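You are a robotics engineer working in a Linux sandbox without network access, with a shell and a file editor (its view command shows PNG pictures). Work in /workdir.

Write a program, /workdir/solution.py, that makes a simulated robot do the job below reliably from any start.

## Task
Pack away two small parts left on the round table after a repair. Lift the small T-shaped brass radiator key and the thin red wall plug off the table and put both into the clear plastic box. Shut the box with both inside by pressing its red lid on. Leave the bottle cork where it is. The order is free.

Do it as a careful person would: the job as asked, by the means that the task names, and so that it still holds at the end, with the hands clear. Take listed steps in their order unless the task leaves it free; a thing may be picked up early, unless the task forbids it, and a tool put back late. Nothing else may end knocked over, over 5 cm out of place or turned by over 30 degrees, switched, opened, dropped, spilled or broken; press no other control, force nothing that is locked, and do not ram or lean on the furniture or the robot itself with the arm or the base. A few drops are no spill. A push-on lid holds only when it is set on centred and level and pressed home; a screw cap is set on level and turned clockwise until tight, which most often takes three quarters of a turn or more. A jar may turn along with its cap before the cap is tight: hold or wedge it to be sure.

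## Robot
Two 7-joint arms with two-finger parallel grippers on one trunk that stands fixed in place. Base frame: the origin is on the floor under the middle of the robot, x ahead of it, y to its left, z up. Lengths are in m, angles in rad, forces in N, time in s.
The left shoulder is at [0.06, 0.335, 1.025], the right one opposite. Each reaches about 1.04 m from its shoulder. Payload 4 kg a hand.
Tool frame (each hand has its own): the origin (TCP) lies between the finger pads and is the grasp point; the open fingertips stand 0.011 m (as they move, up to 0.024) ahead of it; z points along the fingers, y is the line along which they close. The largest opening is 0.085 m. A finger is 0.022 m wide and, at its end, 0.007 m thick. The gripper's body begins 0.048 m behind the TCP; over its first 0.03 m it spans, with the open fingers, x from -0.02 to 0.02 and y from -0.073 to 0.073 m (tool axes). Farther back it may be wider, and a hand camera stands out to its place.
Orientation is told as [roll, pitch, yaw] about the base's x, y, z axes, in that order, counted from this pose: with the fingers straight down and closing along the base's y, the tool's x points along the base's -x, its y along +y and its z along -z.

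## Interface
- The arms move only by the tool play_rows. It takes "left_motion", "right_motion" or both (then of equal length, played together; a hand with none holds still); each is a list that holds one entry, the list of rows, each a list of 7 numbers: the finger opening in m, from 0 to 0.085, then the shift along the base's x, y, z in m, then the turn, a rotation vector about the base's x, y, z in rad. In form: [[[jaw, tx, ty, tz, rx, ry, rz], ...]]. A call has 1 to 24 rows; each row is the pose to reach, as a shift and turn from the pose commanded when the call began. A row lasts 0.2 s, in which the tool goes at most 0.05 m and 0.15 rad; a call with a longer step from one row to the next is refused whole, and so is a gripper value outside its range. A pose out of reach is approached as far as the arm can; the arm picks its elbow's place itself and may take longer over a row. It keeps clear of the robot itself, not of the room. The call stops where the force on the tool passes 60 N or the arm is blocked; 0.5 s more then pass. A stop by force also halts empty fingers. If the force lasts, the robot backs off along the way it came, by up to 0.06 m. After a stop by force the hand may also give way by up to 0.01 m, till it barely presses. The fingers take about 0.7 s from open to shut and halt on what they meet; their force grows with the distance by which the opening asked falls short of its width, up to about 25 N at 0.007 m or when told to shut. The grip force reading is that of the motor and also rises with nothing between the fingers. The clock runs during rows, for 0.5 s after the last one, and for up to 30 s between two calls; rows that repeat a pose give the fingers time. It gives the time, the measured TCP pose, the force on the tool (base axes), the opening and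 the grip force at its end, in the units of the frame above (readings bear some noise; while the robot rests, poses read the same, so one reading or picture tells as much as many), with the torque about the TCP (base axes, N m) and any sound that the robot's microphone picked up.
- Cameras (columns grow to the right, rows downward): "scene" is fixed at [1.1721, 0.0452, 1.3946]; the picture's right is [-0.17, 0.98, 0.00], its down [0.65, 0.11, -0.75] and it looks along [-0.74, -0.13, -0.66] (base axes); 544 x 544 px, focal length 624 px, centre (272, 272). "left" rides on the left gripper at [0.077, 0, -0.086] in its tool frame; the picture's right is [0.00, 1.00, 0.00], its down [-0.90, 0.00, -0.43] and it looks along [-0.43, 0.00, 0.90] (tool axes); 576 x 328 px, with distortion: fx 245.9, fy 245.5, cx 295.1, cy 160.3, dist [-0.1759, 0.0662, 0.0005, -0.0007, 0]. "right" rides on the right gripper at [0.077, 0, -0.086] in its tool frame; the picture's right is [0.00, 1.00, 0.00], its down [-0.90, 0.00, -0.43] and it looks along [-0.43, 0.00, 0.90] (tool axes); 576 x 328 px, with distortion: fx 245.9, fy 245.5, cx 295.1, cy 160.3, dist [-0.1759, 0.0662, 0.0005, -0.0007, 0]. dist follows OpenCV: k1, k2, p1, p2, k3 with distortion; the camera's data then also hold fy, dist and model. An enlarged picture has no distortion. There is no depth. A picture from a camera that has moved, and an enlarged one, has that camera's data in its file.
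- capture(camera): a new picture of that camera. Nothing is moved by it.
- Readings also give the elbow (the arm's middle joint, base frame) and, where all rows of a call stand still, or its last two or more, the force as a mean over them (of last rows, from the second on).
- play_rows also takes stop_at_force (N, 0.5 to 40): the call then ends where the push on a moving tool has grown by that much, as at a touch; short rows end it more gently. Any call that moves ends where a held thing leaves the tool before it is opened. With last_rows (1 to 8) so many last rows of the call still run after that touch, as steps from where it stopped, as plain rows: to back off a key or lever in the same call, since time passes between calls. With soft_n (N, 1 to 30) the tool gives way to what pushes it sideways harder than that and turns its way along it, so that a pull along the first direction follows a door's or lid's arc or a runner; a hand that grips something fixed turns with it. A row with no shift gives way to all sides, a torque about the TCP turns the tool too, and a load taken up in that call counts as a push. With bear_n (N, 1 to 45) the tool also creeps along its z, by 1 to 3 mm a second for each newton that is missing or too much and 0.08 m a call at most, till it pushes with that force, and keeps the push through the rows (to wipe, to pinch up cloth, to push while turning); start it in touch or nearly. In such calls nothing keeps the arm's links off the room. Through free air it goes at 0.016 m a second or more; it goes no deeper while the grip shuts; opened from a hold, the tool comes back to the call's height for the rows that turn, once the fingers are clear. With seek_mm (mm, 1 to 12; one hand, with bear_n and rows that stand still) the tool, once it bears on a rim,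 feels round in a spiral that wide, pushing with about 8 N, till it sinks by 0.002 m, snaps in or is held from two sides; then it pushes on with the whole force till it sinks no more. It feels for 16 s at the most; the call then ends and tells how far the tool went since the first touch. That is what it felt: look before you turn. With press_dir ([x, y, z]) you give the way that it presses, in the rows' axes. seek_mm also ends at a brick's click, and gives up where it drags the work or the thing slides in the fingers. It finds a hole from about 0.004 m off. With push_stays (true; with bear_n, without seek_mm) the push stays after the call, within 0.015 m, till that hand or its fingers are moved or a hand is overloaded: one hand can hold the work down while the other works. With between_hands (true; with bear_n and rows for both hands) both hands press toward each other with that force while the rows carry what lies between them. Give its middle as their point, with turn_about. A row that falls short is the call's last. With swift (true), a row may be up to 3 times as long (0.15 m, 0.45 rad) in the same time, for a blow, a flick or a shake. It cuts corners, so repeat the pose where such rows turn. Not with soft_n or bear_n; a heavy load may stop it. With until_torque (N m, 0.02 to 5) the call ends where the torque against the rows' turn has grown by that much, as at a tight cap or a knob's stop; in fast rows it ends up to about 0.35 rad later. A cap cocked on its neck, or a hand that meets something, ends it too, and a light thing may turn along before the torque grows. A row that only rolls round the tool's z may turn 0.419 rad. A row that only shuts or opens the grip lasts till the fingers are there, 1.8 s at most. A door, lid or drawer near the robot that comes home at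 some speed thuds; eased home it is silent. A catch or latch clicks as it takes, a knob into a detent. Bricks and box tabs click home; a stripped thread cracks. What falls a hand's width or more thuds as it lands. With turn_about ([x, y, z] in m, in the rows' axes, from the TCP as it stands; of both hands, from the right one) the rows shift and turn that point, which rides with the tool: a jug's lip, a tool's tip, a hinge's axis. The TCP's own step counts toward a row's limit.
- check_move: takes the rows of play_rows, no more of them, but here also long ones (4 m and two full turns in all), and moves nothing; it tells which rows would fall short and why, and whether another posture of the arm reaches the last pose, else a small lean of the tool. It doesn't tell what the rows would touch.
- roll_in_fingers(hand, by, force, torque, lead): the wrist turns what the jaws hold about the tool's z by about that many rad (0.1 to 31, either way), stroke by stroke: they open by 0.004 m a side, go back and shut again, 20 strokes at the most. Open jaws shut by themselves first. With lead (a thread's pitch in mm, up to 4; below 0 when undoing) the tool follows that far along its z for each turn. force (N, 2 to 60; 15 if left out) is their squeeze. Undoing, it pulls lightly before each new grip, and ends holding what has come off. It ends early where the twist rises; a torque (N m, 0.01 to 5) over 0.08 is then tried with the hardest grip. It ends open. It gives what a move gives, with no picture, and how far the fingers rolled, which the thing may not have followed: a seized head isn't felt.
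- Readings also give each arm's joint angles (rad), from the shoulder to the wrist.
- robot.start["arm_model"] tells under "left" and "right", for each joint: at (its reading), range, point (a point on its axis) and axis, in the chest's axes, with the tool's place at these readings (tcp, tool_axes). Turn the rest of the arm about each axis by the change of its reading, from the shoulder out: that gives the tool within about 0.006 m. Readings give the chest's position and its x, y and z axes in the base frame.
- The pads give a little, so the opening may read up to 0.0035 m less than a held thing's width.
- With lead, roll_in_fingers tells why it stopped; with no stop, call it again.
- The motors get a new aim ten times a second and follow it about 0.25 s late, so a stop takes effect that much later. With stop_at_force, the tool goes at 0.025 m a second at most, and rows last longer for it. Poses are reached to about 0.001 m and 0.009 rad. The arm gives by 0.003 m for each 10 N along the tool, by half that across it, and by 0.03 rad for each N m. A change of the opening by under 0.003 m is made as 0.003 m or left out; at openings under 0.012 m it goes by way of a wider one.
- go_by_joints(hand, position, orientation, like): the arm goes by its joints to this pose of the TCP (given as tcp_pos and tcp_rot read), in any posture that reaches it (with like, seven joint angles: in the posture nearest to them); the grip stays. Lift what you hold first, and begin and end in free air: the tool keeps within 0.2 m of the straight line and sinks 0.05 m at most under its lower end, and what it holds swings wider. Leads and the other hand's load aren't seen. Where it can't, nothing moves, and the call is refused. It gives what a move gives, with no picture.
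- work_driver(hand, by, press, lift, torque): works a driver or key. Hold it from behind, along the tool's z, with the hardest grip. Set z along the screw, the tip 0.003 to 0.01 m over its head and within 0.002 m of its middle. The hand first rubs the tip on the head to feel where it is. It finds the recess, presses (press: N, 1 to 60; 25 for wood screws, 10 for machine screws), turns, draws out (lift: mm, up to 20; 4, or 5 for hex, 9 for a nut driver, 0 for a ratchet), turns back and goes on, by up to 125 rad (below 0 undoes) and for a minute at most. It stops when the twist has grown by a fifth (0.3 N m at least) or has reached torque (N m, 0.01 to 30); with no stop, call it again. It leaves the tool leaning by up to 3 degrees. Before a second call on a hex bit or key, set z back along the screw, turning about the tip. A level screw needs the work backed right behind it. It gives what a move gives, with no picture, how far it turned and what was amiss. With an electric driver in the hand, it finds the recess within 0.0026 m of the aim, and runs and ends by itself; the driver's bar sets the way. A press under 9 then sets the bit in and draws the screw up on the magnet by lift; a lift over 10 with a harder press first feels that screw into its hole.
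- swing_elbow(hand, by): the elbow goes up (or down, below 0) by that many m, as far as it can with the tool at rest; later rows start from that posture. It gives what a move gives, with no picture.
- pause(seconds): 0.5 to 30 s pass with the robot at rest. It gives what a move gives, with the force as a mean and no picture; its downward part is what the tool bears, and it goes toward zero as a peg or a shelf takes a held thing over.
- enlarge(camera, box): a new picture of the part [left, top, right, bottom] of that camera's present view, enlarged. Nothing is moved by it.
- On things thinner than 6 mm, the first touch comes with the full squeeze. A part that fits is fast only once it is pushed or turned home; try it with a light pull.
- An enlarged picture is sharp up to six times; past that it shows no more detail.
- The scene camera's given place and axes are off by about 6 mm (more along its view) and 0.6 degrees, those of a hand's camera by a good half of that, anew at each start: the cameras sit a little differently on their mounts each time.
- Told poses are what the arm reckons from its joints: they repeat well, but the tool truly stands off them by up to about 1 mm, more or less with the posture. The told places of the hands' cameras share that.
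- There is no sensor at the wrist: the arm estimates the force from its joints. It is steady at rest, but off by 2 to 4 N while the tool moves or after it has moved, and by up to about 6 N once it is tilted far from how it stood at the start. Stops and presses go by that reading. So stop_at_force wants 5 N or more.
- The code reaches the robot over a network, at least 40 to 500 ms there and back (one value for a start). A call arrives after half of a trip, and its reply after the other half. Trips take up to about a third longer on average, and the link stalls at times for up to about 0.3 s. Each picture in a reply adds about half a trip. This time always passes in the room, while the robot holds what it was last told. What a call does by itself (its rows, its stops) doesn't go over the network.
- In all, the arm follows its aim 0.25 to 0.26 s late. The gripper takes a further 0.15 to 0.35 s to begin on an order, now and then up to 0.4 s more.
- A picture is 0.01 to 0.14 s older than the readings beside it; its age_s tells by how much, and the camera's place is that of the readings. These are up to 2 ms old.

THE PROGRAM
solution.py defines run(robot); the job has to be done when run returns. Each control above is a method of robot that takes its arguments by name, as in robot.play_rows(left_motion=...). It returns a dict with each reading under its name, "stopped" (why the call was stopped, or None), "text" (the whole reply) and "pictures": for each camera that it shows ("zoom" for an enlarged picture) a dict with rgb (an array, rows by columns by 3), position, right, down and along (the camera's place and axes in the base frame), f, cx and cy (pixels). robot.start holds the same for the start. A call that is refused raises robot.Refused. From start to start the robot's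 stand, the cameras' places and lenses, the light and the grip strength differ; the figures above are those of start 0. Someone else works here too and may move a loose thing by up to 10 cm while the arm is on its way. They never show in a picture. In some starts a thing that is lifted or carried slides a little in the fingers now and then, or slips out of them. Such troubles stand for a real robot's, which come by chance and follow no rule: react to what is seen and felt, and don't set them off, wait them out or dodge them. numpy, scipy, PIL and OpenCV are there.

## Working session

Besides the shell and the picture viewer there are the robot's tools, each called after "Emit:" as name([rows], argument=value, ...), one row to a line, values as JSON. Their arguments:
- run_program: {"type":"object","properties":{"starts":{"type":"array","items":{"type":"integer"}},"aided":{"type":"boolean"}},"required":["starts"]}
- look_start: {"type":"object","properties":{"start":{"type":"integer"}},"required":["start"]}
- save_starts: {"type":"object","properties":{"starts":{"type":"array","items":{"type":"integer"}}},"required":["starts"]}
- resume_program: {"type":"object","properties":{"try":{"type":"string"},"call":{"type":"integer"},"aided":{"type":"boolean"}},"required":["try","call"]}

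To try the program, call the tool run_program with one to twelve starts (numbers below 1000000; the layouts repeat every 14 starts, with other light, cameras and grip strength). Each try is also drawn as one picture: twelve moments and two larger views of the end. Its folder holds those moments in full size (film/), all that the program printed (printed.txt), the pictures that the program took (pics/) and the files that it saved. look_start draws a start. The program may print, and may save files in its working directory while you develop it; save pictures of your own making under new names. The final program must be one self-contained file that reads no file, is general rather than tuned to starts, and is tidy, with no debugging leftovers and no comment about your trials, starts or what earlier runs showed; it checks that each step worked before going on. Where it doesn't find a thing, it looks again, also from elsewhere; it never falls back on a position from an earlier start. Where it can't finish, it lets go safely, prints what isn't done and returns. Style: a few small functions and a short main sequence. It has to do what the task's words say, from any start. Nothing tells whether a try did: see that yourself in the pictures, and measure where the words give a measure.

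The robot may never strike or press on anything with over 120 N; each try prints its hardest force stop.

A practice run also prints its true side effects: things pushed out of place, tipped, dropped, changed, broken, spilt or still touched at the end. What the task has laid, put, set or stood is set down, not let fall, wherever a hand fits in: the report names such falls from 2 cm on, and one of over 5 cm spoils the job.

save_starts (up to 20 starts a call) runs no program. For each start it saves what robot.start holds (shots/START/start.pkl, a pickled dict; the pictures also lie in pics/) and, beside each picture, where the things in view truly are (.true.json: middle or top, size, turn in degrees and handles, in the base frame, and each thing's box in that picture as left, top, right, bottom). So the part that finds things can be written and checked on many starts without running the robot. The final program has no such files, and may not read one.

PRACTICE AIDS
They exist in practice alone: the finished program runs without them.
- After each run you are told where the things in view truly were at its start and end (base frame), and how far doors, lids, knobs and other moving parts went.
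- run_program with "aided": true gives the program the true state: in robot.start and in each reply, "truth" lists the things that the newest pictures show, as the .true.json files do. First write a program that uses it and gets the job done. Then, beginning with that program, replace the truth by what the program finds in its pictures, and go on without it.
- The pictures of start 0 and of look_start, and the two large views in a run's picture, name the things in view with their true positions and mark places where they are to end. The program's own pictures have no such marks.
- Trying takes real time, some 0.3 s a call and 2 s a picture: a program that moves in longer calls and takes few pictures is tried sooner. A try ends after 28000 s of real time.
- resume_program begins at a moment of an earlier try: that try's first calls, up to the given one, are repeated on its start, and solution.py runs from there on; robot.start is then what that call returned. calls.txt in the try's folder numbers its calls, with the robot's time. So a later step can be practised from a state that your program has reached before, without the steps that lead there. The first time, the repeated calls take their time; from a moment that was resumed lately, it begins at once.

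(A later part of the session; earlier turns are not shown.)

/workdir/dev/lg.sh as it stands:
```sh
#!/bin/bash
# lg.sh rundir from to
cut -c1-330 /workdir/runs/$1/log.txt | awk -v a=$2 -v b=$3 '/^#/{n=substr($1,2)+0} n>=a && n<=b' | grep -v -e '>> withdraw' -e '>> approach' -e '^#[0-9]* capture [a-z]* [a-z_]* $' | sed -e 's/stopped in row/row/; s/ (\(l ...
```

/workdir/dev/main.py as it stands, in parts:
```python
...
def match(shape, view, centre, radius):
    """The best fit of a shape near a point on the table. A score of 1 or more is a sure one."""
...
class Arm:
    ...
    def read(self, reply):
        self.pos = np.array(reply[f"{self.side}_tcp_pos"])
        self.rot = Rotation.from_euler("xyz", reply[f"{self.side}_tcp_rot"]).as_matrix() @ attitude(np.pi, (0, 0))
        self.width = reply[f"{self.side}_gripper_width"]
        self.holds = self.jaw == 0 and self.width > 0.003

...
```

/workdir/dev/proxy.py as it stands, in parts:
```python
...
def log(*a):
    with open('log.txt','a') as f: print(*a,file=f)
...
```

Emit:
run_program(starts=[0,1,2,3,4,5,6,7,8,9,10,11], aided=true)

```text
start 0: the program ran to its end; ended at 142 s after 92 calls; force stops 0; side effects: none; picture: runs/018_start0/film.png
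truly, at the start (base frame, m): radiator key middle [0.64, 0.168, 0.754], turned 0.0 degrees; food box middle [0.75, -0.002, 0.78], turned 0.0 degrees; wall plug middle [0.55, -0.052, 0.753], turned 0.0 degrees
truly, at the end (base frame, m): radiator key middle [0.64, 0.168, 0.754], turned 0.0 degrees; food box middle [0.749, 0.002, 0.78], turned 1.0 degrees; wall plug middle [0.55, -0.052, 0.753], turned 0.0 degrees; cork middle [0.8, 0.198, 0.764], turned 0.0 degrees
slip at 0.78: lid [0.753, -0.064, 0.791] 2.0 47 box [0.75, -0.002, 0.78] 0
Trying again: injected.
Trying again: the lid lay askew and goes back on the table first.
Both parts are in the box and its lid is on.

start 1: the program ran to its end; ended at 249 s after 147 calls; force stops 0; side effects: none; picture: runs/018_start1/film.png
truly, at the start (base frame, m): radiator key middle [0.59, 0.218, 0.754], turned 0.0 degrees; food box middle [0.7, 0.048, 0.78], turned 0.0 degrees; wall plug middle [0.5, -0.002, 0.753], turned 0.0 degrees
truly, at the end (base frame, m): radiator key middle [0.59, 0.218, 0.754], turned 0.0 degrees; food box middle [0.701, 0.046, 0.78], turned 0.0 degrees; wall plug middle [0.5, -0.002, 0.753], turned 0.0 degrees; cork middle [0.75, 0.248, 0.764], turned 0.0 degrees; lid middle [0.701, 0.046, 0.809], turned 0.0 degrees
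slip at 0.96: lid [0.707, 0.024, 0.816] 1.0 14 box [0.7, 0.048, 0.78] 0
Trying again: injected.
Trying again: the fingers are empty.
Trying again: the fingers are empty.
Trying again: the fingers are empty.
Trying again: the fingers are empty.
Trying again: the fingers are empty.
Trying again: the fingers are empty.
Trying again: the lid lay askew and goes back on the table first.
Not done: the box is not shut.

start 2: the program ran to its end; ended at 140 s after 92 calls; force stops 0; side effects: none; picture: runs/018_start2/film.png
truly, at the start (base frame, m): radiator key middle [0.64, 0.268, 0.754], turned 0.0 degrees; food box middle [0.75, 0.098, 0.78], turned 0.0 degrees; wall plug middle [0.55, 0.048, 0.753], turned 0.0 degrees
truly, at the end (base frame, m): radiator key middle [0.64, 0.268, 0.754], turned 0.0 degrees; food box middle [0.748, 0.101, 0.78], turned 0.0 degrees; wall plug middle [0.55, 0.048, 0.753], turned 0.0 degrees; lid middle [0.748, 0.101, 0.809], turned 0.0 degrees; cork middle [0.8, 0.298, 0.764], turned 0.0 degrees
slip at 1.00: lid [0.754, 0.093, 0.817] 0.0 8 box [0.75, 0.098, 0.78] 0
Trying again: injected.
Trying again: the lid lay askew and goes back on the table first.
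Both parts are in the box and its lid is on.

start 3: the program ran to its end; ended at 216 s after 137 calls; force stops 0; side effects: none; picture: runs/018_start3/film.png
truly, at the start (base frame, m): radiator key middle [0.64, 0.168, 0.754], turned 0.0 degrees; food box middle [0.75, -0.002, 0.78], turned 0.0 degrees; wall plug middle [0.55, -0.052, 0.753], turned 0.0 degrees; lid middle [0.769, -0.22, 0.763], turned 0.0 degrees
truly, at the end (base frame, m): radiator key middle [0.64, 0.168, 0.754], turned 0.0 degrees; food box middle [0.752, 0.002, 0.78], turned 0.0 degrees; wall plug middle [0.55, -0.052, 0.753], turned 0.0 degrees; cork middle [0.8, 0.198, 0.764], turned 0.0 degrees
Trying again: the fingers are empty.
Trying again: the fingers are empty.
slip at 0.93: lid [0.748, -0.078, 0.789] -1.0 42 box [0.75, -0.002, 0.78] 0
Trying again: injected.
Trying again: the lid lay askew and goes back on the table first.
Trying again: it has slipped out of the fingers.
Both parts are in the box and its lid is on.

start 4: the program ran to its end; ended at 169 s after 101 calls; force stops 0; side effects: none; picture: runs/018_start4/film.png
truly, at the start (base frame, m): radiator key middle [0.59, 0.218, 0.754], turned 0.0 degrees; food box middle [0.7, 0.048, 0.78], turned 0.0 degrees; wall plug middle [0.5, -0.002, 0.753], turned 0.0 degrees; lid middle [0.719, -0.17, 0.763], turned 0.0 degrees
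truly, at the end (base frame, m): radiator key middle [0.59, 0.218, 0.754], turned 0.0 degrees; food box middle [0.7, 0.05, 0.78], turned 0.0 degrees; wall plug middle [0.5, -0.002, 0.753], turned 0.0 degrees; cork middle [0.75, 0.248, 0.764], turned 0.0 degrees; lid middle [0.7, 0.05, 0.809], turned 0.0 degrees
slip at 1.01: lid [0.705, 0.045, 0.819] 0.0 9 box [0.7, 0.048, 0.78] 0
Trying again: injected.
Trying again: the fingers are empty.
Trying again: the lid lay askew and goes back on the table first.
Both parts are in the box and its lid is on.

start 5: the program ran to its end; ended at 236 s after 113 calls; force stops 0; side effects: food box/cap is still touched; picture: runs/018_start5/film.png
truly, at the start (base frame, m): radiator key middle [0.64, 0.268, 0.754], turned 0.0 degrees; food box middle [0.75, 0.098, 0.78], turned 0.0 degrees; wall plug middle [0.55, 0.048, 0.753], turned 0.0 degrees; lid middle [0.769, -0.12, 0.763], turned 0.0 degrees
truly, at the end (base frame, m): radiator key middle [0.64, 0.268, 0.754], turned 0.0 degrees; food box middle [0.745, 0.104, 0.78], turned -7.0 degrees; wall plug middle [0.55, 0.048, 0.753], turned 0.0 degrees; lid middle [0.47, -0.287, 1.001], turned 0.0 degrees; cork middle [0.8, 0.298, 0.764], turned 0.0 degrees
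slip at 0.79: lid [0.763, 0.022, 0.789] 6.0 42 box [0.75, 0.098, 0.78] 0
Trying again: injected.
Trying again: the fingers are empty.
Trying again: the hand has met something.
Trying again: the lid is no longer under the fingers.
Trying again: the fingers are empty.
Trying again: the lid is no longer under the fingers.
Trying again: the fingers are empty.
Trying again: the fingers are empty.
Trying again: the fingers are empty.
Trying again: the fingers are empty.
Not done: the box is not shut.

start 6: the program ran to its end; ended at 202 s after 119 calls; force stops 0; side effects: none; picture: runs/018_start6/film.png
truly, at the start (base frame, m): radiator key middle [0.64, 0.168, 0.754], turned 0.0 degrees; food box middle [0.75, -0.002, 0.78], turned 0.0 degrees; wall plug middle [0.55, -0.052, 0.753], turned 0.0 degrees; lid middle [0.769, -0.22, 0.763], turned 0.0 degrees; cork middle [0.8, 0.198, 0.764], turned 0.0 degrees
truly, at the end (base frame, m): radiator key middle [0.64, 0.168, 0.754], turned 0.0 degrees; food box middle [0.749, -0.004, 0.78], turned 0.0 degrees; wall plug middle [0.55, -0.052, 0.753], turned 0.0 degrees
slip at 0.66: lid [0.758, -0.091, 0.787] 0.0 38 box [0.75, -0.002, 0.78] 0
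Trying again: injected.
Trying again: the fingers are empty.
Trying again: the lid did not go over the rim.
Both parts are in the box and its lid is on.

start 7: the program ran to its end; ended at 152 s after 92 calls; force stops 0; side effects: none; picture: runs/018_start7/film.png
truly, at the start (base frame, m): radiator key middle [0.59, 0.218, 0.754], turned 0.0 degrees; food box middle [0.7, 0.048, 0.78], turned 0.0 degrees; wall plug middle [0.5, -0.002, 0.753], turned 0.0 degrees; cork middle [0.75, 0.248, 0.764], turned 0.0 degrees; lid middle [0.719, -0.17, 0.763], turned 0.0 degrees
truly, at the end (base frame, m): radiator key middle [0.59, 0.218, 0.754], turned 0.0 degrees; food box middle [0.703, 0.046, 0.78], turned 0.0 degrees; wall plug middle [0.5, -0.002, 0.753], turned 0.0 degrees; cork middle [0.75, 0.248, 0.764], turned 0.0 degrees; lid middle [0.703, 0.046, 0.809], turned 0.0 degrees
slip at 0.95: lid [0.704, -0.015, 0.791] 2.0 47 box [0.7, 0.048, 0.78] 0
Trying again: injected.
Trying again: the lid lay askew and goes back on the table first.
Both parts are in the box and its lid is on.

start 8: the program ran to its end; ended at 165 s after 112 calls; force stops 0; side effects: none; picture: runs/018_start8/film.png
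truly, at the start (base frame, m): radiator key middle [0.64, 0.268, 0.754], turned 0.0 degrees; food box middle [0.75, 0.098, 0.78], turned 0.0 degrees; wall plug middle [0.55, 0.048, 0.753], turned 0.0 degrees
truly, at the end (base frame, m): radiator key middle [0.64, 0.268, 0.754], turned 0.0 degrees; food box middle [0.749, 0.102, 0.78], turned 0.0 degrees; wall plug middle [0.55, 0.048, 0.753], turned 0.0 degrees; lid middle [0.749, 0.102, 0.809], turned 0.0 degrees; cork middle [0.8, 0.298, 0.764], turned 0.0 degrees
Trying again: the fingers are empty.
Trying again: the fingers are empty.
slip at 0.97: lid [0.769, -0.13, 0.763] -2.0 3 box [0.75, 0.098, 0.78] 0
Trying again: injected.
Trying again: the fingers are empty.
Both parts are in the box and its lid is on.

start 9: the program ran to its end; ended at 225 s after 129 calls; force stops 0; side effects: food box/cap was dropped, not set down; picture: runs/018_start9/film.png
truly, at the start (base frame, m): radiator key middle [0.64, 0.168, 0.754], turned 0.0 degrees; food box middle [0.75, -0.002, 0.78], turned 0.0 degrees; wall plug middle [0.55, -0.052, 0.753], turned 0.0 degrees
truly, at the end (base frame, m): 
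Trying again: the fingers are empty.
slip at 0.87: lid [0.75, -0.131, 0.758] -6.0 180 box [0.75, -0.002, 0.78] 0
Trying again: injected.
Trying again: the fingers are empty.
Trying again: the fingers are empty.
Trying again: the fingers are empty.
Trying again: the fingers are empty.
Trying again: the fingers are empty.
Trying again: the fingers are empty.
Trying again: the fingers are empty.
Trying again: the fingers are empty.
Not done: the box is not shut.

start 10: the program ran to its end; ended at 153 s after 92 calls; force stops 0; side effects: none; picture: runs/018_start10/film.png
truly, at the start (base frame, m): radiator key middle [0.59, 0.218, 0.754], turned 0.0 degrees; food box middle [0.7, 0.048, 0.78], turned 0.0 degrees; wall plug middle [0.5, -0.002, 0.753], turned 0.0 degrees; cork middle [0.75, 0.248, 0.764], turned 0.0 degrees; lid middle [0.719, -0.17, 0.763], turned 0.0 degrees
truly, at the end (base frame, m): radiator key middle [0.59, 0.218, 0.754], turned 0.0 degrees; food box middle [0.702, 0.046, 0.78], turned 0.0 degrees; wall plug middle [0.5, -0.002, 0.753], turned 0.0 degrees; cork middle [0.75, 0.248, 0.764], turned 0.0 degrees; lid middle [0.702, 0.046, 0.809], turned 0.0 degrees
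slip at 0.94: lid [0.707, -0.023, 0.79] 4.0 44 box [0.7, 0.048, 0.78] 0
Trying again: injected.
Trying again: the lid lay askew and goes back on the table first.
Both parts are in the box and its lid is on.

start 11: the program ran to its end; ended at 111 s after 75 calls; force stops 0; side effects: none; picture: runs/018_start11/film.png
truly, at the start (base frame, m): radiator key middle [0.64, 0.268, 0.754], turned 0.0 degrees; food box middle [0.75, 0.098, 0.78], turned 0.0 degrees; wall plug middle [0.55, 0.048, 0.753], turned 0.0 degrees; cork middle [0.8, 0.298, 0.764], turned 0.0 degrees
truly, at the end (base frame, m): radiator key middle [0.64, 0.268, 0.754], turned 0.0 degrees; food box middle [0.75, 0.102, 0.78], turned 1.0 degrees; wall plug middle [0.55, 0.048, 0.753], turned 0.0 degrees; lid middle [0.75, 0.102, 0.809], turned 1.0 degrees; cork middle [0.8, 0.298, 0.764], turned 0.0 degrees
slip at 0.62: lid [0.757, 0.009, 0.763] 2.0 3 box [0.75, 0.099, 0.78] 0
Trying again: injected.
Both parts are in the box and its lid is on.
```

```bash
cd /workdir; echo == 3; dev/lg.sh 018_start3 19 45 's/ F\[[^]]*\]//' ; echo == 9; dev/lg.sh 018_start9 19 62 's/ F\[[^]]*\]//'
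```

```text
== 3
#19 37.2 r [0.7566,-0.2656,0.8184] [0.0,0.504,3.14] w0.0304  
   approach_lid [ 769.3 -222.3  768.2] [ 0.4 -3.  -0.5] s2.29 dz -0.3
>> seize
#21 40.1 r [0.7585,-0.2652,0.7929] [-0.009,0.503,3.131] w0.0304 lid[0.77,-0.22,0.764]y0t3 ['row 10T
#22 41.8 r [0.7587,-0.2647,0.7937] [-0.01,0.505,3.131] w0.012 lid[0.771,-0.221,0.764]y0t3 
#23 43.7 r [0.7582,-0.2652,0.8124] [-0.007,0.503,3.131] w0.0 lid[0.771,-0.227,0.763]y-2t3 ['row 5 (right hand): the held thing left the tool; the commanded pose is now the measured one']
#24 44.9 r [0.7579,-0.2653,0.8704] [-0.007,0.501,3.131] w0.0  
!! seize Setback('the fingers are empty')
!! put_lid_on Setback('the fingers are empty')
#25 45.8 r [0.758,-0.2649,0.8852] [-0.007,0.503,3.131] w0.0  
#26 47.2 r [0.6558,-0.241,0.9213] [0.002,0.646,-2.986] w0.0851  
   found lid [ 769.9 -230.   768.8] [-0.5 -2.7 -2. ] s3.03
>> put_lid_on
#28 49.5 r [0.67,-0.0045,0.9395] [0.002,0.442,3.135] w0.0851  
   found box [749.6  -5.5 756.6] [ 0.   0.  -0.5] s1.31
#31 53.3 r [0.7581,-0.271,0.8712] [0.005,0.499,3.113] w0.0299  
#32 56.0 r [0.7576,-0.2713,0.8185] [0.007,0.499,3.105] w0.0299  
   approach_lid [ 770.2 -229.1  768.3] [ 0.  -3.4 -2.2] s2.25 dz -0.4
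>> seize
#34 59.0 r [0.7587,-0.2712,0.7933] [0.004,0.502,3.105] w0.0299 lid[0.771,-0.226,0.764]y-2t3 ['row 10T
#35 60.8 r [0.7578,-0.271,0.794] [0.004,0.504,3.103] w0.012 lid[0.77,-0.229,0.764]y-2t3 
#36 62.3 r [0.7578,-0.2705,0.8131] [0.004,0.502,3.105] w0.0 lid[0.77,-0.23,0.763]y-3t3 ['row 5 (right hand): the held thing left the tool; the commanded pose is now the measured one']
#37 63.6 r [0.7577,-0.2707,0.8715] [0.004,0.502,3.105] w0.0  
!! seize Setback('the fingers are empty')
!! put_lid_on Setback('the fingers are empty')
#38 64.4 r [0.7573,-0.2704,0.8869] [0.004,0.502,3.105] w0.0  
#39 65.9 r [0.6582,-0.2464,0.9217] [-0.004,0.642,-2.997] w0.0851  
   found lid [ 769.2 -233.4  768.7] [-0.1 -3.1 -3.2] s3.01
>> put_lid_on
#41 69.2 r [0.6707,-0.0052,0.9412] [0.002,0.448,3.133] w0.0851  
   found box [748.7  -5.6 756.1] [ 0.   0.  -0.4] s1.31
#44 73.0 r [0.7556,-0.2742,0.8698] [0.0,0.504,3.089] w0.0304  
#45 76.5 r [0.7556,-0.2741,0.8185] [0.002,0.504,3.089] w0.0304  
== 9
#19 38.7 r [0.7544,-0.262,0.8181] [0.003,0.508,-3.132] w0.0304  
   approach_lid [ 765.7 -220.5  769.8] [ 0.1 -3.4  0.2] s2.05 dz 0.8
>> seize
#21 41.8 r [0.7555,-0.2631,0.7928] [-0.009,0.508,-3.138] w0.0304 lid[0.77,-0.22,0.763]y0t3 ['row 10T
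#22 43.3 r [0.7553,-0.2631,0.7938] [-0.009,0.51,-3.138] w0.0121 lid[0.77,-0.221,0.764]y-1t3 
#23 45.0 r [0.7552,-0.2633,0.8127] [-0.007,0.508,-3.138] w0.0121 lid[0.77,-0.221,0.783]y-1t3 
#24 46.4 r [0.7548,-0.2629,0.872] [-0.007,0.508,-3.138] w0.0 lid[0.771,-0.234,0.763]y-4t3 ['row 3 (right hand): the held thing left the tool; the commanded pose is now the measured one']
!! seize Setback('the fingers are empty')
!! put_lid_on Setback('the fingers are empty')
#25 47.3 r [0.7542,-0.2626,0.8868] [-0.007,0.508,-3.138] w0.0  
#26 48.7 r [0.6523,-0.2386,0.9226] [-0.002,0.641,-2.988] w0.0848  
   found lid [ 766.5 -234.8  768.6] [-0.1 -3.3 -3.7] s3.04
>> put_lid_on
#28 51.1 r [0.6678,-0.0013,0.9414] [0.005,0.447,-3.136] w0.0848  
   found box [746.8  -2.1 757.1] [0.  0.  0.2] s1.31
#31 55.4 r [0.7538,-0.2764,0.8721] [-0.002,0.51,3.082] w0.0301  
#32 59.1 r [0.753,-0.2767,0.818] [0.0,0.51,3.075] w0.0301  
   approach_lid [ 766.8 -234.1  770.1] [ 0.  -3.6 -4. ] s2.10 dz 1.5
>> seize
#34 62.0 r [0.7531,-0.2754,0.7929] [-0.002,0.51,3.075] w0.0301  ['row 9T
#35 63.8 r [0.7529,-0.2753,0.794] [-0.002,0.51,3.075] w0.0121  
#36 65.5 r [0.753,-0.2755,0.8129] [0.0,0.508,3.075] w0.0121 lid[0.771,-0.235,0.782]y-4t3 
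#37 67.0 r [0.7524,-0.2763,0.8716] [0.0,0.508,3.075] w0.0121 lid[0.77,-0.235,0.841]y-4t3 
   see_held_lid [ 766.7 -235.3  847.6] [-0.6 -3.5 -4.3] s1.89 dz 77.5
#40 70.0 r [0.7397,-0.0734,0.8754] [0.002,0.51,3.075] w0.0121 lid[0.758,-0.033,0.845]y-5t3 
#41 71.5 r [0.739,-0.0733,0.8754] [0.0,0.51,3.077] w0.0301 lid[0.75,-0.131,0.758]y-6t180 
#42 72.7 r [0.739,-0.0733,0.8754] [0.0,0.51,3.077] w0.0301  
#43 74.0 r [0.7394,-0.0733,0.9149] [0.0,0.508,3.077] w0.0301  
#44 75.8 r [0.7395,-0.073,0.9152] [0.0,0.51,3.077] w0.0  
!! put_lid_on Setback('injected')
#45 78.3 r [0.6545,-0.2486,0.9227] [0.0,0.633,-3.005] w0.0851  
#47 81.0 r [0.6355,-0.1635,0.9226] [0.0,0.646,-2.857] w0.0851  
   found lid [ 746.7 -131.1  771.2] [-10.5   0.4  -5. ] s2.50
>> put_lid_on
#49 83.7 r [0.7347,-0.1667,0.872] [0.199,0.435,3.138] w0.0301  
#50 86.9 r [0.7339,-0.1654,0.8289] [0.208,0.436,-3.14] w0.0301  
   approach_lid [ 749.7 -129.6  769.1] [-4.6  0.4 -5.2] s1.68 dz -1.0
>> seize
#52 90.9 r [0.738,-0.1681,0.7843] [0.091,0.438,3.091] w0.0301 lid[0.751,-0.131,0.758]y-6t180 ['row 13T
#53 92.5 r [0.7369,-0.1678,0.7845] [0.087,0.438,3.091] w0.0036 lid[0.75,-0.124,0.759]y-4t180 
#54 94.2 r [0.7369,-0.168,0.8039] [0.091,0.438,3.091] w0.0029 lid[0.751,-0.124,0.775]y-5t176 
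#55 95.8 r [0.7372,-0.168,0.8721] [0.091,0.436,3.091] w0.0029 lid[0.751,-0.125,0.843]y-5t176 
!! seize Setback('the fingers are empty')
!! put_lid_on Setback('the fingers are empty')
#56 96.7 r [0.7369,-0.1678,0.8864] [0.091,0.438,3.091] w0.0029 lid[0.751,-0.125,0.857]y-5t176 
#57 98.8 r [0.6377,-0.1624,0.9234] [0.007,0.64,-2.845] w0.0851 lid[0.724,-0.126,0.758]y-1t180 
   found lid [ 720.1 -126.4  771.5] [-11.    0.1  -0.7] s2.64
>> put_lid_on
#59 101.5 r [0.7101,-0.1615,0.8718] [0.206,0.44,-3.074] w0.0304  
#60 103.9 r [0.7105,-0.1626,0.829] [0.215,0.442,-3.059] w0.0304  
   approach_lid [ 723.6 -124.2  769.3] [-5.   0.1 -1. ] s1.75 dz -0.9
>> seize
#62 108.3 r [0.7142,-0.1635,0.7841] [0.101,0.448,-3.112] w0.0304  ['row 13T
```

```bash
cd /workdir; echo == 5; dev/lg.sh 018_start5 27 113 's/ F\[[^]]*\]//' | grep -v '>>' | cut -c1-200
```

```text
== 5
#27 56.4 r [0.7467,0.0071,0.8733] [-0.006,0.504,3.141] w0.012 lid[0.756,0.05,0.842]y0t4 
#28 58.3 r [0.7466,0.0073,0.873] [-0.006,0.504,3.141] w0.0149 lid[0.763,0.022,0.789]y6t42 
#29 60.0 r [0.7465,0.0073,0.873] [-0.006,0.504,3.141] w0.0295  
#30 62.3 r [0.7461,0.0084,0.9115] [-0.006,0.504,3.141] w0.0295  
#31 64.2 r [0.7463,0.0083,0.9115] [-0.006,0.504,3.141] w0.0  
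!! put_lid_on Setback('injected')
#32 66.1 r [0.6619,-0.1538,0.9148] [-0.005,0.644,-2.855] w0.0852  
#34 68.8 r [0.6903,0.0032,0.914] [0.0,0.636,-2.646] w0.0852  
   found lid [765.   20.7 783. ] [41.3 -0.1  5.8] s2.18
#36 72.6 r [0.7612,-0.0311,0.8625] [-0.775,0.335,2.929] w0.03  
#37 76.0 r [0.7605,-0.0301,0.7981] [-0.768,0.332,2.937] w0.03  
   approach_lid [760.7  21.8 788.7] [35.5 -0.7  3.3] s0.70 dz 28.3
#39 79.1 r [0.7587,-0.0302,0.7844] [-0.716,0.356,2.927] w0.03 box[0.75,0.099,0.78]y0t0 lid[0.762,0.024,0.789]y6t42 ['row 7T
#40 81.0 r [0.7586,-0.03,0.7849] [-0.709,0.363,2.929] w0.0 lid[0.769,-0.004,0.799]y-12t104 
#41 82.9 r [0.7585,-0.03,0.8045] [-0.709,0.363,2.929] w0.0  
#42 84.6 r [0.7577,-0.0297,0.8624] [-0.709,0.363,2.929] w0.0 lid[0.771,0.005,0.799]y-12t92 
!! seize Setback('the fingers are empty')
!! put_lid_on Setback('the fingers are empty')
#43 85.9 r [0.7576,-0.0298,0.8773] [-0.709,0.363,2.929] w0.0 lid[0.771,0.007,0.799]y-12t90 
#44 88.5 r [0.6653,-0.0299,0.9146] [-0.002,0.64,-2.675] w0.0852  
#46 90.8 r [0.6445,-0.0404,0.8955] [0.0,0.793,-2.674] w0.0852  
   found lid [774.4   6.9 795.9] [ 90.8   1.7 -11.5] s1.73
#48 96.5 r [0.7583,-0.0185,0.8618] [-1.567,-0.03,2.496] w0.03 lid[0.772,0.011,0.799]y-12t86 
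#49 99.4 r [0.7577,-0.0182,0.8318] [-1.581,-0.037,2.496] w0.0304 lid[0.773,0.01,0.799]y-12t88 ['row 3T
!! approach_lid Setback('the hand has met something')
!! put_lid_on Setback('the hand has met something')
#50 101.1 r [0.7582,-0.0183,0.876] [-1.553,-0.033,2.496] w0.03 lid[0.754,0.009,0.799]y-17t97 
#51 105.8 r [0.6728,-0.041,0.9148] [-0.001,0.641,-2.702] w0.0852 box[0.75,0.099,0.78]y-1t0 lid[0.744,-0.005,0.758]y-14t180 
   found lid [745.3  -9.  760.6] [ 24.   -1.9 -14.7] s1.96
#53 109.0 r [0.7241,-0.0544,0.8622] [-0.468,0.44,2.692] w0.0295  
#54 112.9 r [0.7229,-0.0551,0.7904] [-0.466,0.44,2.695] w0.0295  
!! approach_lid Setback('the lid is no longer under the fingers')
!! put_lid_on Setback('the lid is no longer under the fingers')
#56 115.7 r [0.7228,-0.0551,0.8777] [-0.47,0.443,2.684] w0.0295  
#57 118.0 r [0.6445,-0.0574,0.9142] [0.005,0.646,-2.692] w0.0852  
   found lid [746.   -6.5 764. ] [-10.2   2.4 -13.4] s1.99
#59 122.8 r [0.7296,-0.0395,0.8633] [0.192,0.398,2.99] w0.03  
#60 125.3 r [0.73,-0.0403,0.821] [0.194,0.398,2.991] w0.03  
   approach_lid [743.8  -6.4 757.3] [  1.9   0.3 -14.5] s1.51 dz -3.1
#62 129.5 r [0.7269,-0.0444,0.7829] [0.024,0.44,2.909] w0.03  ['row 13T
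#63 132.2 r [0.7263,-0.0437,0.7833] [0.011,0.44,2.894] w0.0029 lid[0.746,0.0,0.758]y-14t180 
#64 134.1 r [0.7263,-0.0435,0.8021] [0.012,0.44,2.896] w0.0029 lid[0.746,0.0,0.777]y-14t180 
#65 136.0 r [0.7268,-0.0442,0.8627] [0.012,0.44,2.896] w0.0029 box[0.745,0.104,0.78]y-7t0 lid[0.746,-0.001,0.837]y-15t179 
!! seize Setback('the fingers are empty')
!! put_lid_on Setback('the fingers are empty')
#66 137.2 r [0.7256,-0.0437,0.8767] [0.012,0.44,2.896] w0.0029 lid[0.745,0.0,0.851]y-15t179 
#67 140.2 r [0.645,-0.0561,0.9145] [0.002,0.637,-2.691] w0.0852 lid[0.736,-0.006,0.758]y-12t180 
   found lid [738.5  -7.1 762.4] [ -9.7   1.4 -12. ] s1.95
#69 144.1 r [0.7228,-0.0398,0.8625] [0.182,0.421,3.014] w0.0304  
#70 146.9 r [0.7229,-0.0414,0.8188] [0.182,0.419,3.014] w0.0304  
!! approach_lid Setback('the lid is no longer under the fingers')
!! put_lid_on Setback('the lid is no longer under the fingers')
#72 149.2 r [0.7222,-0.0424,0.8774] [0.183,0.417,3.014] w0.0304  
#73 152.1 r [0.6379,-0.0552,0.9146] [0.005,0.642,-2.693] w0.0852  
   found lid [738.7  -7.  761.9] [ -9.7   1.1 -12. ] s2.19
#75 155.9 r [0.7236,-0.0409,0.8623] [0.183,0.421,3.016] w0.03  
#76 158.7 r [0.722,-0.0416,0.8182] [0.185,0.421,3.007] w0.03  
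   approach_lid [739.7  -7.3 759.3] [ -4.7  -0.1 -12.6] s1.16 dz -1.1
#78 162.7 r [0.7221,-0.0428,0.7842] [0.108,0.45,2.972] w0.03 lid[0.737,-0.006,0.758]y-12t180 ['row 12T
#79 164.8 r [0.7216,-0.0429,0.7849] [0.101,0.451,2.969] w0.0036 lid[0.738,0.0,0.759]y-11t179 
#80 166.8 r [0.7212,-0.0426,0.804] [0.108,0.45,2.972] w0.0029 lid[0.738,0.0,0.774]y-12t175 
#81 168.3 r [0.7213,-0.0433,0.8622] [0.108,0.449,2.971] w0.0029 lid[0.738,-0.001,0.832]y-12t175 
!! seize Setback('the fingers are empty')
!! put_lid_on Setback('the fingers are empty')
#82 170.2 r [0.7217,-0.0432,0.8784] [0.108,0.45,2.972] w0.0029 lid[0.738,-0.001,0.848]y-12t175 
#83 173.3 r [0.6375,-0.0554,0.9141] [0.0,0.639,-2.689] w0.0852  
   found lid [727.2  -8.2 762.5] [-10.    1.3  -9.9] s1.94
#85 177.9 r [0.713,-0.0435,0.8616] [0.194,0.421,3.049] w0.03  
#86 180.6 r [0.7126,-0.0427,0.8192] [0.195,0.421,3.049] w0.03  
   approach_lid [725.5  -8.4 756.9] [ -0.6  -0.1 -10.5] s1.29 dz -3.5
#88 184.7 r [0.7096,-0.0452,0.7834] [0.047,0.443,2.99] w0.03 lid[0.725,-0.007,0.758]y-10t180 ['row 13T
#89 186.7 r [0.7097,-0.0458,0.7837] [0.042,0.443,2.986] w0.0032 lid[0.726,-0.001,0.758]y-9t180 
#90 188.6 r [0.7093,-0.0464,0.8032] [0.044,0.443,2.988] w0.0029 lid[0.726,-0.002,0.777]y-10t178 
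#91 190.9 r [0.7091,-0.0456,0.8621] [0.046,0.443,2.989] w0.0029 lid[0.725,-0.001,0.835]y-10t178 
!! seize Setback('the fingers are empty')
!! put_lid_on Setback('the fingers are empty')
#92 192.0 r [0.7093,-0.0447,0.8771] [0.046,0.442,2.989] w0.0029 lid[0.726,-0.001,0.85]y-10t178 
#93 194.9 r [0.626,-0.0579,0.9145] [-0.002,0.639,-2.687] w0.0852 lid[0.712,-0.006,0.758]y-7t180 
   found lid [713.8  -7.1 762.1] [-9.8  1.1 -6.4] s2.27
#95 198.4 r [0.7008,-0.0426,0.8621] [0.189,0.426,3.114] w0.0304  
#96 201.1 r [0.7017,-0.0427,0.8193] [0.188,0.426,3.105] w0.0304  
   approach_lid [715.2  -7.5 759.4] [-2.9  0.1 -7. ] s1.34 dz -1.0
#98 205.2 r [0.7015,-0.0444,0.7837] [0.071,0.452,3.051] w0.0304 lid[0.713,-0.005,0.758]y-7t180 ['row 12T
#99 207.1 r [0.7011,-0.0454,0.7838] [0.07,0.445,3.049] w0.0032 lid[0.712,0.0,0.758]y-6t180 
#100 209.0 r [0.701,-0.045,0.8037] [0.077,0.445,3.053] w0.0029 lid[0.713,-0.001,0.776]y-7t177 
#101 210.6 r [0.7012,-0.045,0.8615] [0.077,0.443,3.053] w0.0029 lid[0.713,0.0,0.833]y-7t177 
!! seize Setback('the fingers are empty')
!! put_lid_on Setback('the fingers are empty')
#102 211.8 r [0.701,-0.0455,0.8775] [0.077,0.443,3.053] w0.0029 lid[0.713,-0.001,0.849]y-7t176 
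#103 214.5 r [0.6134,-0.0574,0.9142] [-0.004,0.642,-2.677] w0.0852  ['heard: thud']
   found lid [690.9  -7.  762.3] [-9.4 -0.4 -1.5] s2.14
#105 218.7 r [0.6811,-0.0441,0.8633] [0.183,0.452,-3.087] w0.03  
#106 222.2 r [0.6803,-0.0426,0.8186] [0.183,0.452,-3.087] w0.03  
   approach_lid [691.9  -7.  759.4] [-3.7 -0.1 -1.8] s1.14 dz -1.0
#108 226.2 r [0.6816,-0.0455,0.7842] [0.091,0.452,-3.136] w0.03 lid[0.69,-0.006,0.758]y-1t180 ['row 12T
#109 228.4 r [0.681,-0.045,0.7843] [0.086,0.452,-3.138] w0.0036 lid[0.69,0.0,0.759]y-1t179 
#110 230.4 r [0.6806,-0.0452,0.803] [0.092,0.452,-3.135] w0.0029 lid[0.69,0.0,0.775]y-2t176 
#111 232.0 r [0.681,-0.0456,0.8627] [0.091,0.452,-3.135] w0.0029 lid[0.69,-0.001,0.834]y-2t176 
!! seize Setback('the fingers are empty')
!! put_lid_on Setback('the fingers are empty')
#112 233.1 r [0.6809,-0.046,0.8764] [0.092,0.45,-3.135] w0.0029 lid[0.69,-0.001,0.848]y-2t176 
#113 236.2 r [0.4611,-0.3346,1.0261] [-0.004,0.494,3.141] w0.0029 lid[0.47,-0.287,1.001]y0t178 
```

```bash
cd /workdir; python3 - <<'EOF'
import glob,re
for d in sorted(glob.glob('runs/0*_start*')):
    try: L=open(d+'/log.txt').read().split('\n')
    except: continue
    L=[l for l in L if l.startswith('#') and 'capture' not in l]
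    for i,l in enumerate(L):
        if 'left the tool' in l:
            m=lambda l:re.match(r'#(\d+) ([\d.]+) (\w) \[([^]]*)\].* w([\d.]+)',l)
            j=i-1
            while j>0 and m(L[j-1]) and abs(float(m(L[j-1])[5])-float(m(L[i-1])[5]))<0.002: j-=1
            if not(m(l) and m(L[j])): print(d,l[:100]); continue
            a,b=m(L[j]),m(l)
            import numpy as np
            pa,pb=[np.array(eval(x[4])) for x in (a,b)]
            print(d[5:],'w',m(L[i-1])[5],'dt %.1f'%(float(b[2])-float(a[2])),'calls',i-j,'d',np.round((pb-pa)*1e3),re.findall(r'row \d+',l))
EOF
grep -h "left the tool" runs/016_*/calls.txt | head; ls runs/016_start22; head -c 1500 runs/016_start22/calls.txt
```

```text
010_start12 w 0.012 dt 4.0 calls 2 d [ 0.  1. 68.] ['row 3']
010_start12 w 0.012 dt 1.9 calls 1 d [ 0. -0. 19.] ['row 5']
011_start6 w 0.0299 dt 6.0 calls 2 d [ -1.   1. -32.] ['row 2']
011_start6 w 0.0 dt 0.8 calls 1 d [-0. -0.  3.] ['row 1']
011_start7 w 0.0 dt 0.9 calls 1 d [-1. -0.  8.] ['row 3']
011_start8 w 0.012 dt 2.0 calls 1 d [-0.  0. 24.] ['row 6']
012_start3 w 0.012 dt 2.1 calls 1 d [ 1. -0. 24.] ['row 6']
012_start3 w 0.012 dt 1.6 calls 1 d [-0.  1. 21.] ['row 6']
012_start9 w 0.0121 dt 2.0 calls 1 d [-1. -0. 24.] ['row 6']
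013_start5 w 0.0281 dt 6.3 calls 3 d [ 70. -95.  92.] ['row 8']
013_start5 w 0.0 dt 1.4 calls 1 d [ 0. -1. 12.] ['row 4']
013_start5 w 0.012 dt 3.6 calls 2 d [-0. -1. 67.] ['row 3']
013_start5 w 0.012 dt 8.1 calls 4 d [  43. -258.   27.] ['row 4']
014_start3 w 0.012 dt 60.1 calls 30 d [ 1.  1. 73.] ['row 7']
014_start3 w 0.012 dt 80.9 calls 39 d [ 3. -1. 36.] ['row 16']
014_start3 w 0.012 dt 5.4 calls 3 d [ -9. 123.  78.] ['row 7']
014_start3 w 0.012 dt 2.9 calls 2 d [ 0. -1. 77.] ['row 3']
014_start5 w 0.0115 dt 238.0 calls 105 d [-13. 210.  60.] ['row 4']
014_start8 w 0.012 dt 152.1 calls 88 d [-21. 224.  51.] ['row 4']
015_start3 w 0.0069 dt 3.3 calls 2 d [-0. -0. 96.] ['row 4']
015_start5 w 0.0067 dt 5.3 calls 3 d [45. 10. 88.] ['row 4']
015_start8 w 0.012 dt 3.0 calls 2 d [-0. -0. 70.] ['row 3']
015_start9 w 0.0121 dt 5.5 calls 3 d [-6. 89. 79.] ['row 4']
017_start3 w 0.012 dt 6.0 calls 3 d [-11. 139.  79.] ['row 5']
017_start3 w 0.012 dt 1.4 calls 1 d [ 0.  0. 18.] ['row 5']
017_start8 w 0.012 dt 2.8 calls 2 d [ 0.  0. 71.] ['row 3']
017_start8 w 0.012 dt 3.0 calls 2 d [-1.  0. 69.] ['row 3']
018_start1 w 0.0 dt 1.2 calls 1 d [-1.  0.  9.] ['row 3']
018_start1 w 0.0 dt 1.1 calls 1 d [0. 1. 9.] ['row 3']
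018_start3 w 0.012 dt 1.9 calls 1 d [-1. -1. 19.] ['row 5']
018_start3 w 0.012 dt 1.5 calls 1 d [ 0.  1. 19.] ['row 5']
018_start3 w 0.012 dt 5.1 calls 3 d [-12. 152.  80.] ['row 6']
018_start8 w 0.012 dt 2.9 calls 2 d [ 0.  1. 70.] ['row 3']
018_start8 w 0.012 dt 2.7 calls 2 d [ 0.  0. 71.] ['row 3']
018_start8 w 0.0032 dt 0.9 calls 1 d [1. 1. 1.] ['row 1']
018_start8 w 0.012 dt 3.1 calls 2 d [ 0.  0. 70.] ['row 3']
018_start9 w 0.0121 dt 3.1 calls 2 d [-0.  0. 78.] ['row 3']
018_start9 w 0.0029 dt 3.3 calls 2 d [-0.  0. 80.] ['row 4']
018_start9 w 0.0029 dt 3.0 calls 2 d [ 0.  0. 81.] ['row 4']
calls.txt
film
film.png
pics
printed.txt
solution.py
1 5.4 s play_rows
2 7.4 s play_rows
3 12.9 s play_rows
4 14.9 s play_rows
5 15.1 s capture
6 15.5 s capture
7 18.8 s play_rows
8 18.9 s capture
9 19.3 s capture
10 22.1 s play_rows
11 22.2 s capture
12 23.1 s capture
13 23.4 s capture
14 28.3 s play_rows
15 31.1 s play_rows
16 31.2 s capture
17 32.1 s capture
18 32.4 s capture
19 35.3 s play_rows
20 35.5 s capture
21 38.1 s play_rows
22 41.5 s play_rows
23 41.6 s capture
24 44.0 s play_rows
25 46.3 s play_rows
26 47.9 s play_rows
27 49.4 s play_rows
28 53.2 s play_rows
29 53.3 s capture
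30 56.8 s play_rows
31 58.8 s play_rows
32 59.6 s play_rows
33 61.1 s play_rows
34 62.7 s play_rows
35 64.1 s play_rows
36 67.2 s play_rows
37 67.3 s capture
38 68.3 s capture
39 69.4 s play_rows
40 69.5 s capture
41 70.8 s capture
42 72.0 s play_rows
43 72.2 s capture
44 73.2 s capture
45 73.4 s capture
46 75.4 s play_rows
47 75.6 s capture
48 78.0 s play_rows
49 81.4 s play_rows
50 81.5 s capture
51 83.8 s play_rows
52 85.4 s play_rows
53 87.0 s play_rows
54 88.5 s play_rows
55 91.2 s play_rows
56 92.0 s play_rows
57 94.1 s play_rows
58 94.2 s capture
59 95.1 s capture
60 97.2 s play_rows
61 97.4 s capture
62 98.7 s play_rows
63 98.8 s capture
64 101.3 s play_rows
65 104.7 s play_rows
66 104.8 s capture
67 106.9 s play_rows
68 108.5 s play_rows
69 110.2 s play_rows
70 111.7 s play_rows
71 113.5 s play_rows
72 113.7 s capture
73 117.1 s play_rows
74 119.2 s play_rows
75 120.0 s play_rows
76 121.4 s play_rows
77 123.0 s play_rows
78 124.6 s pl
```

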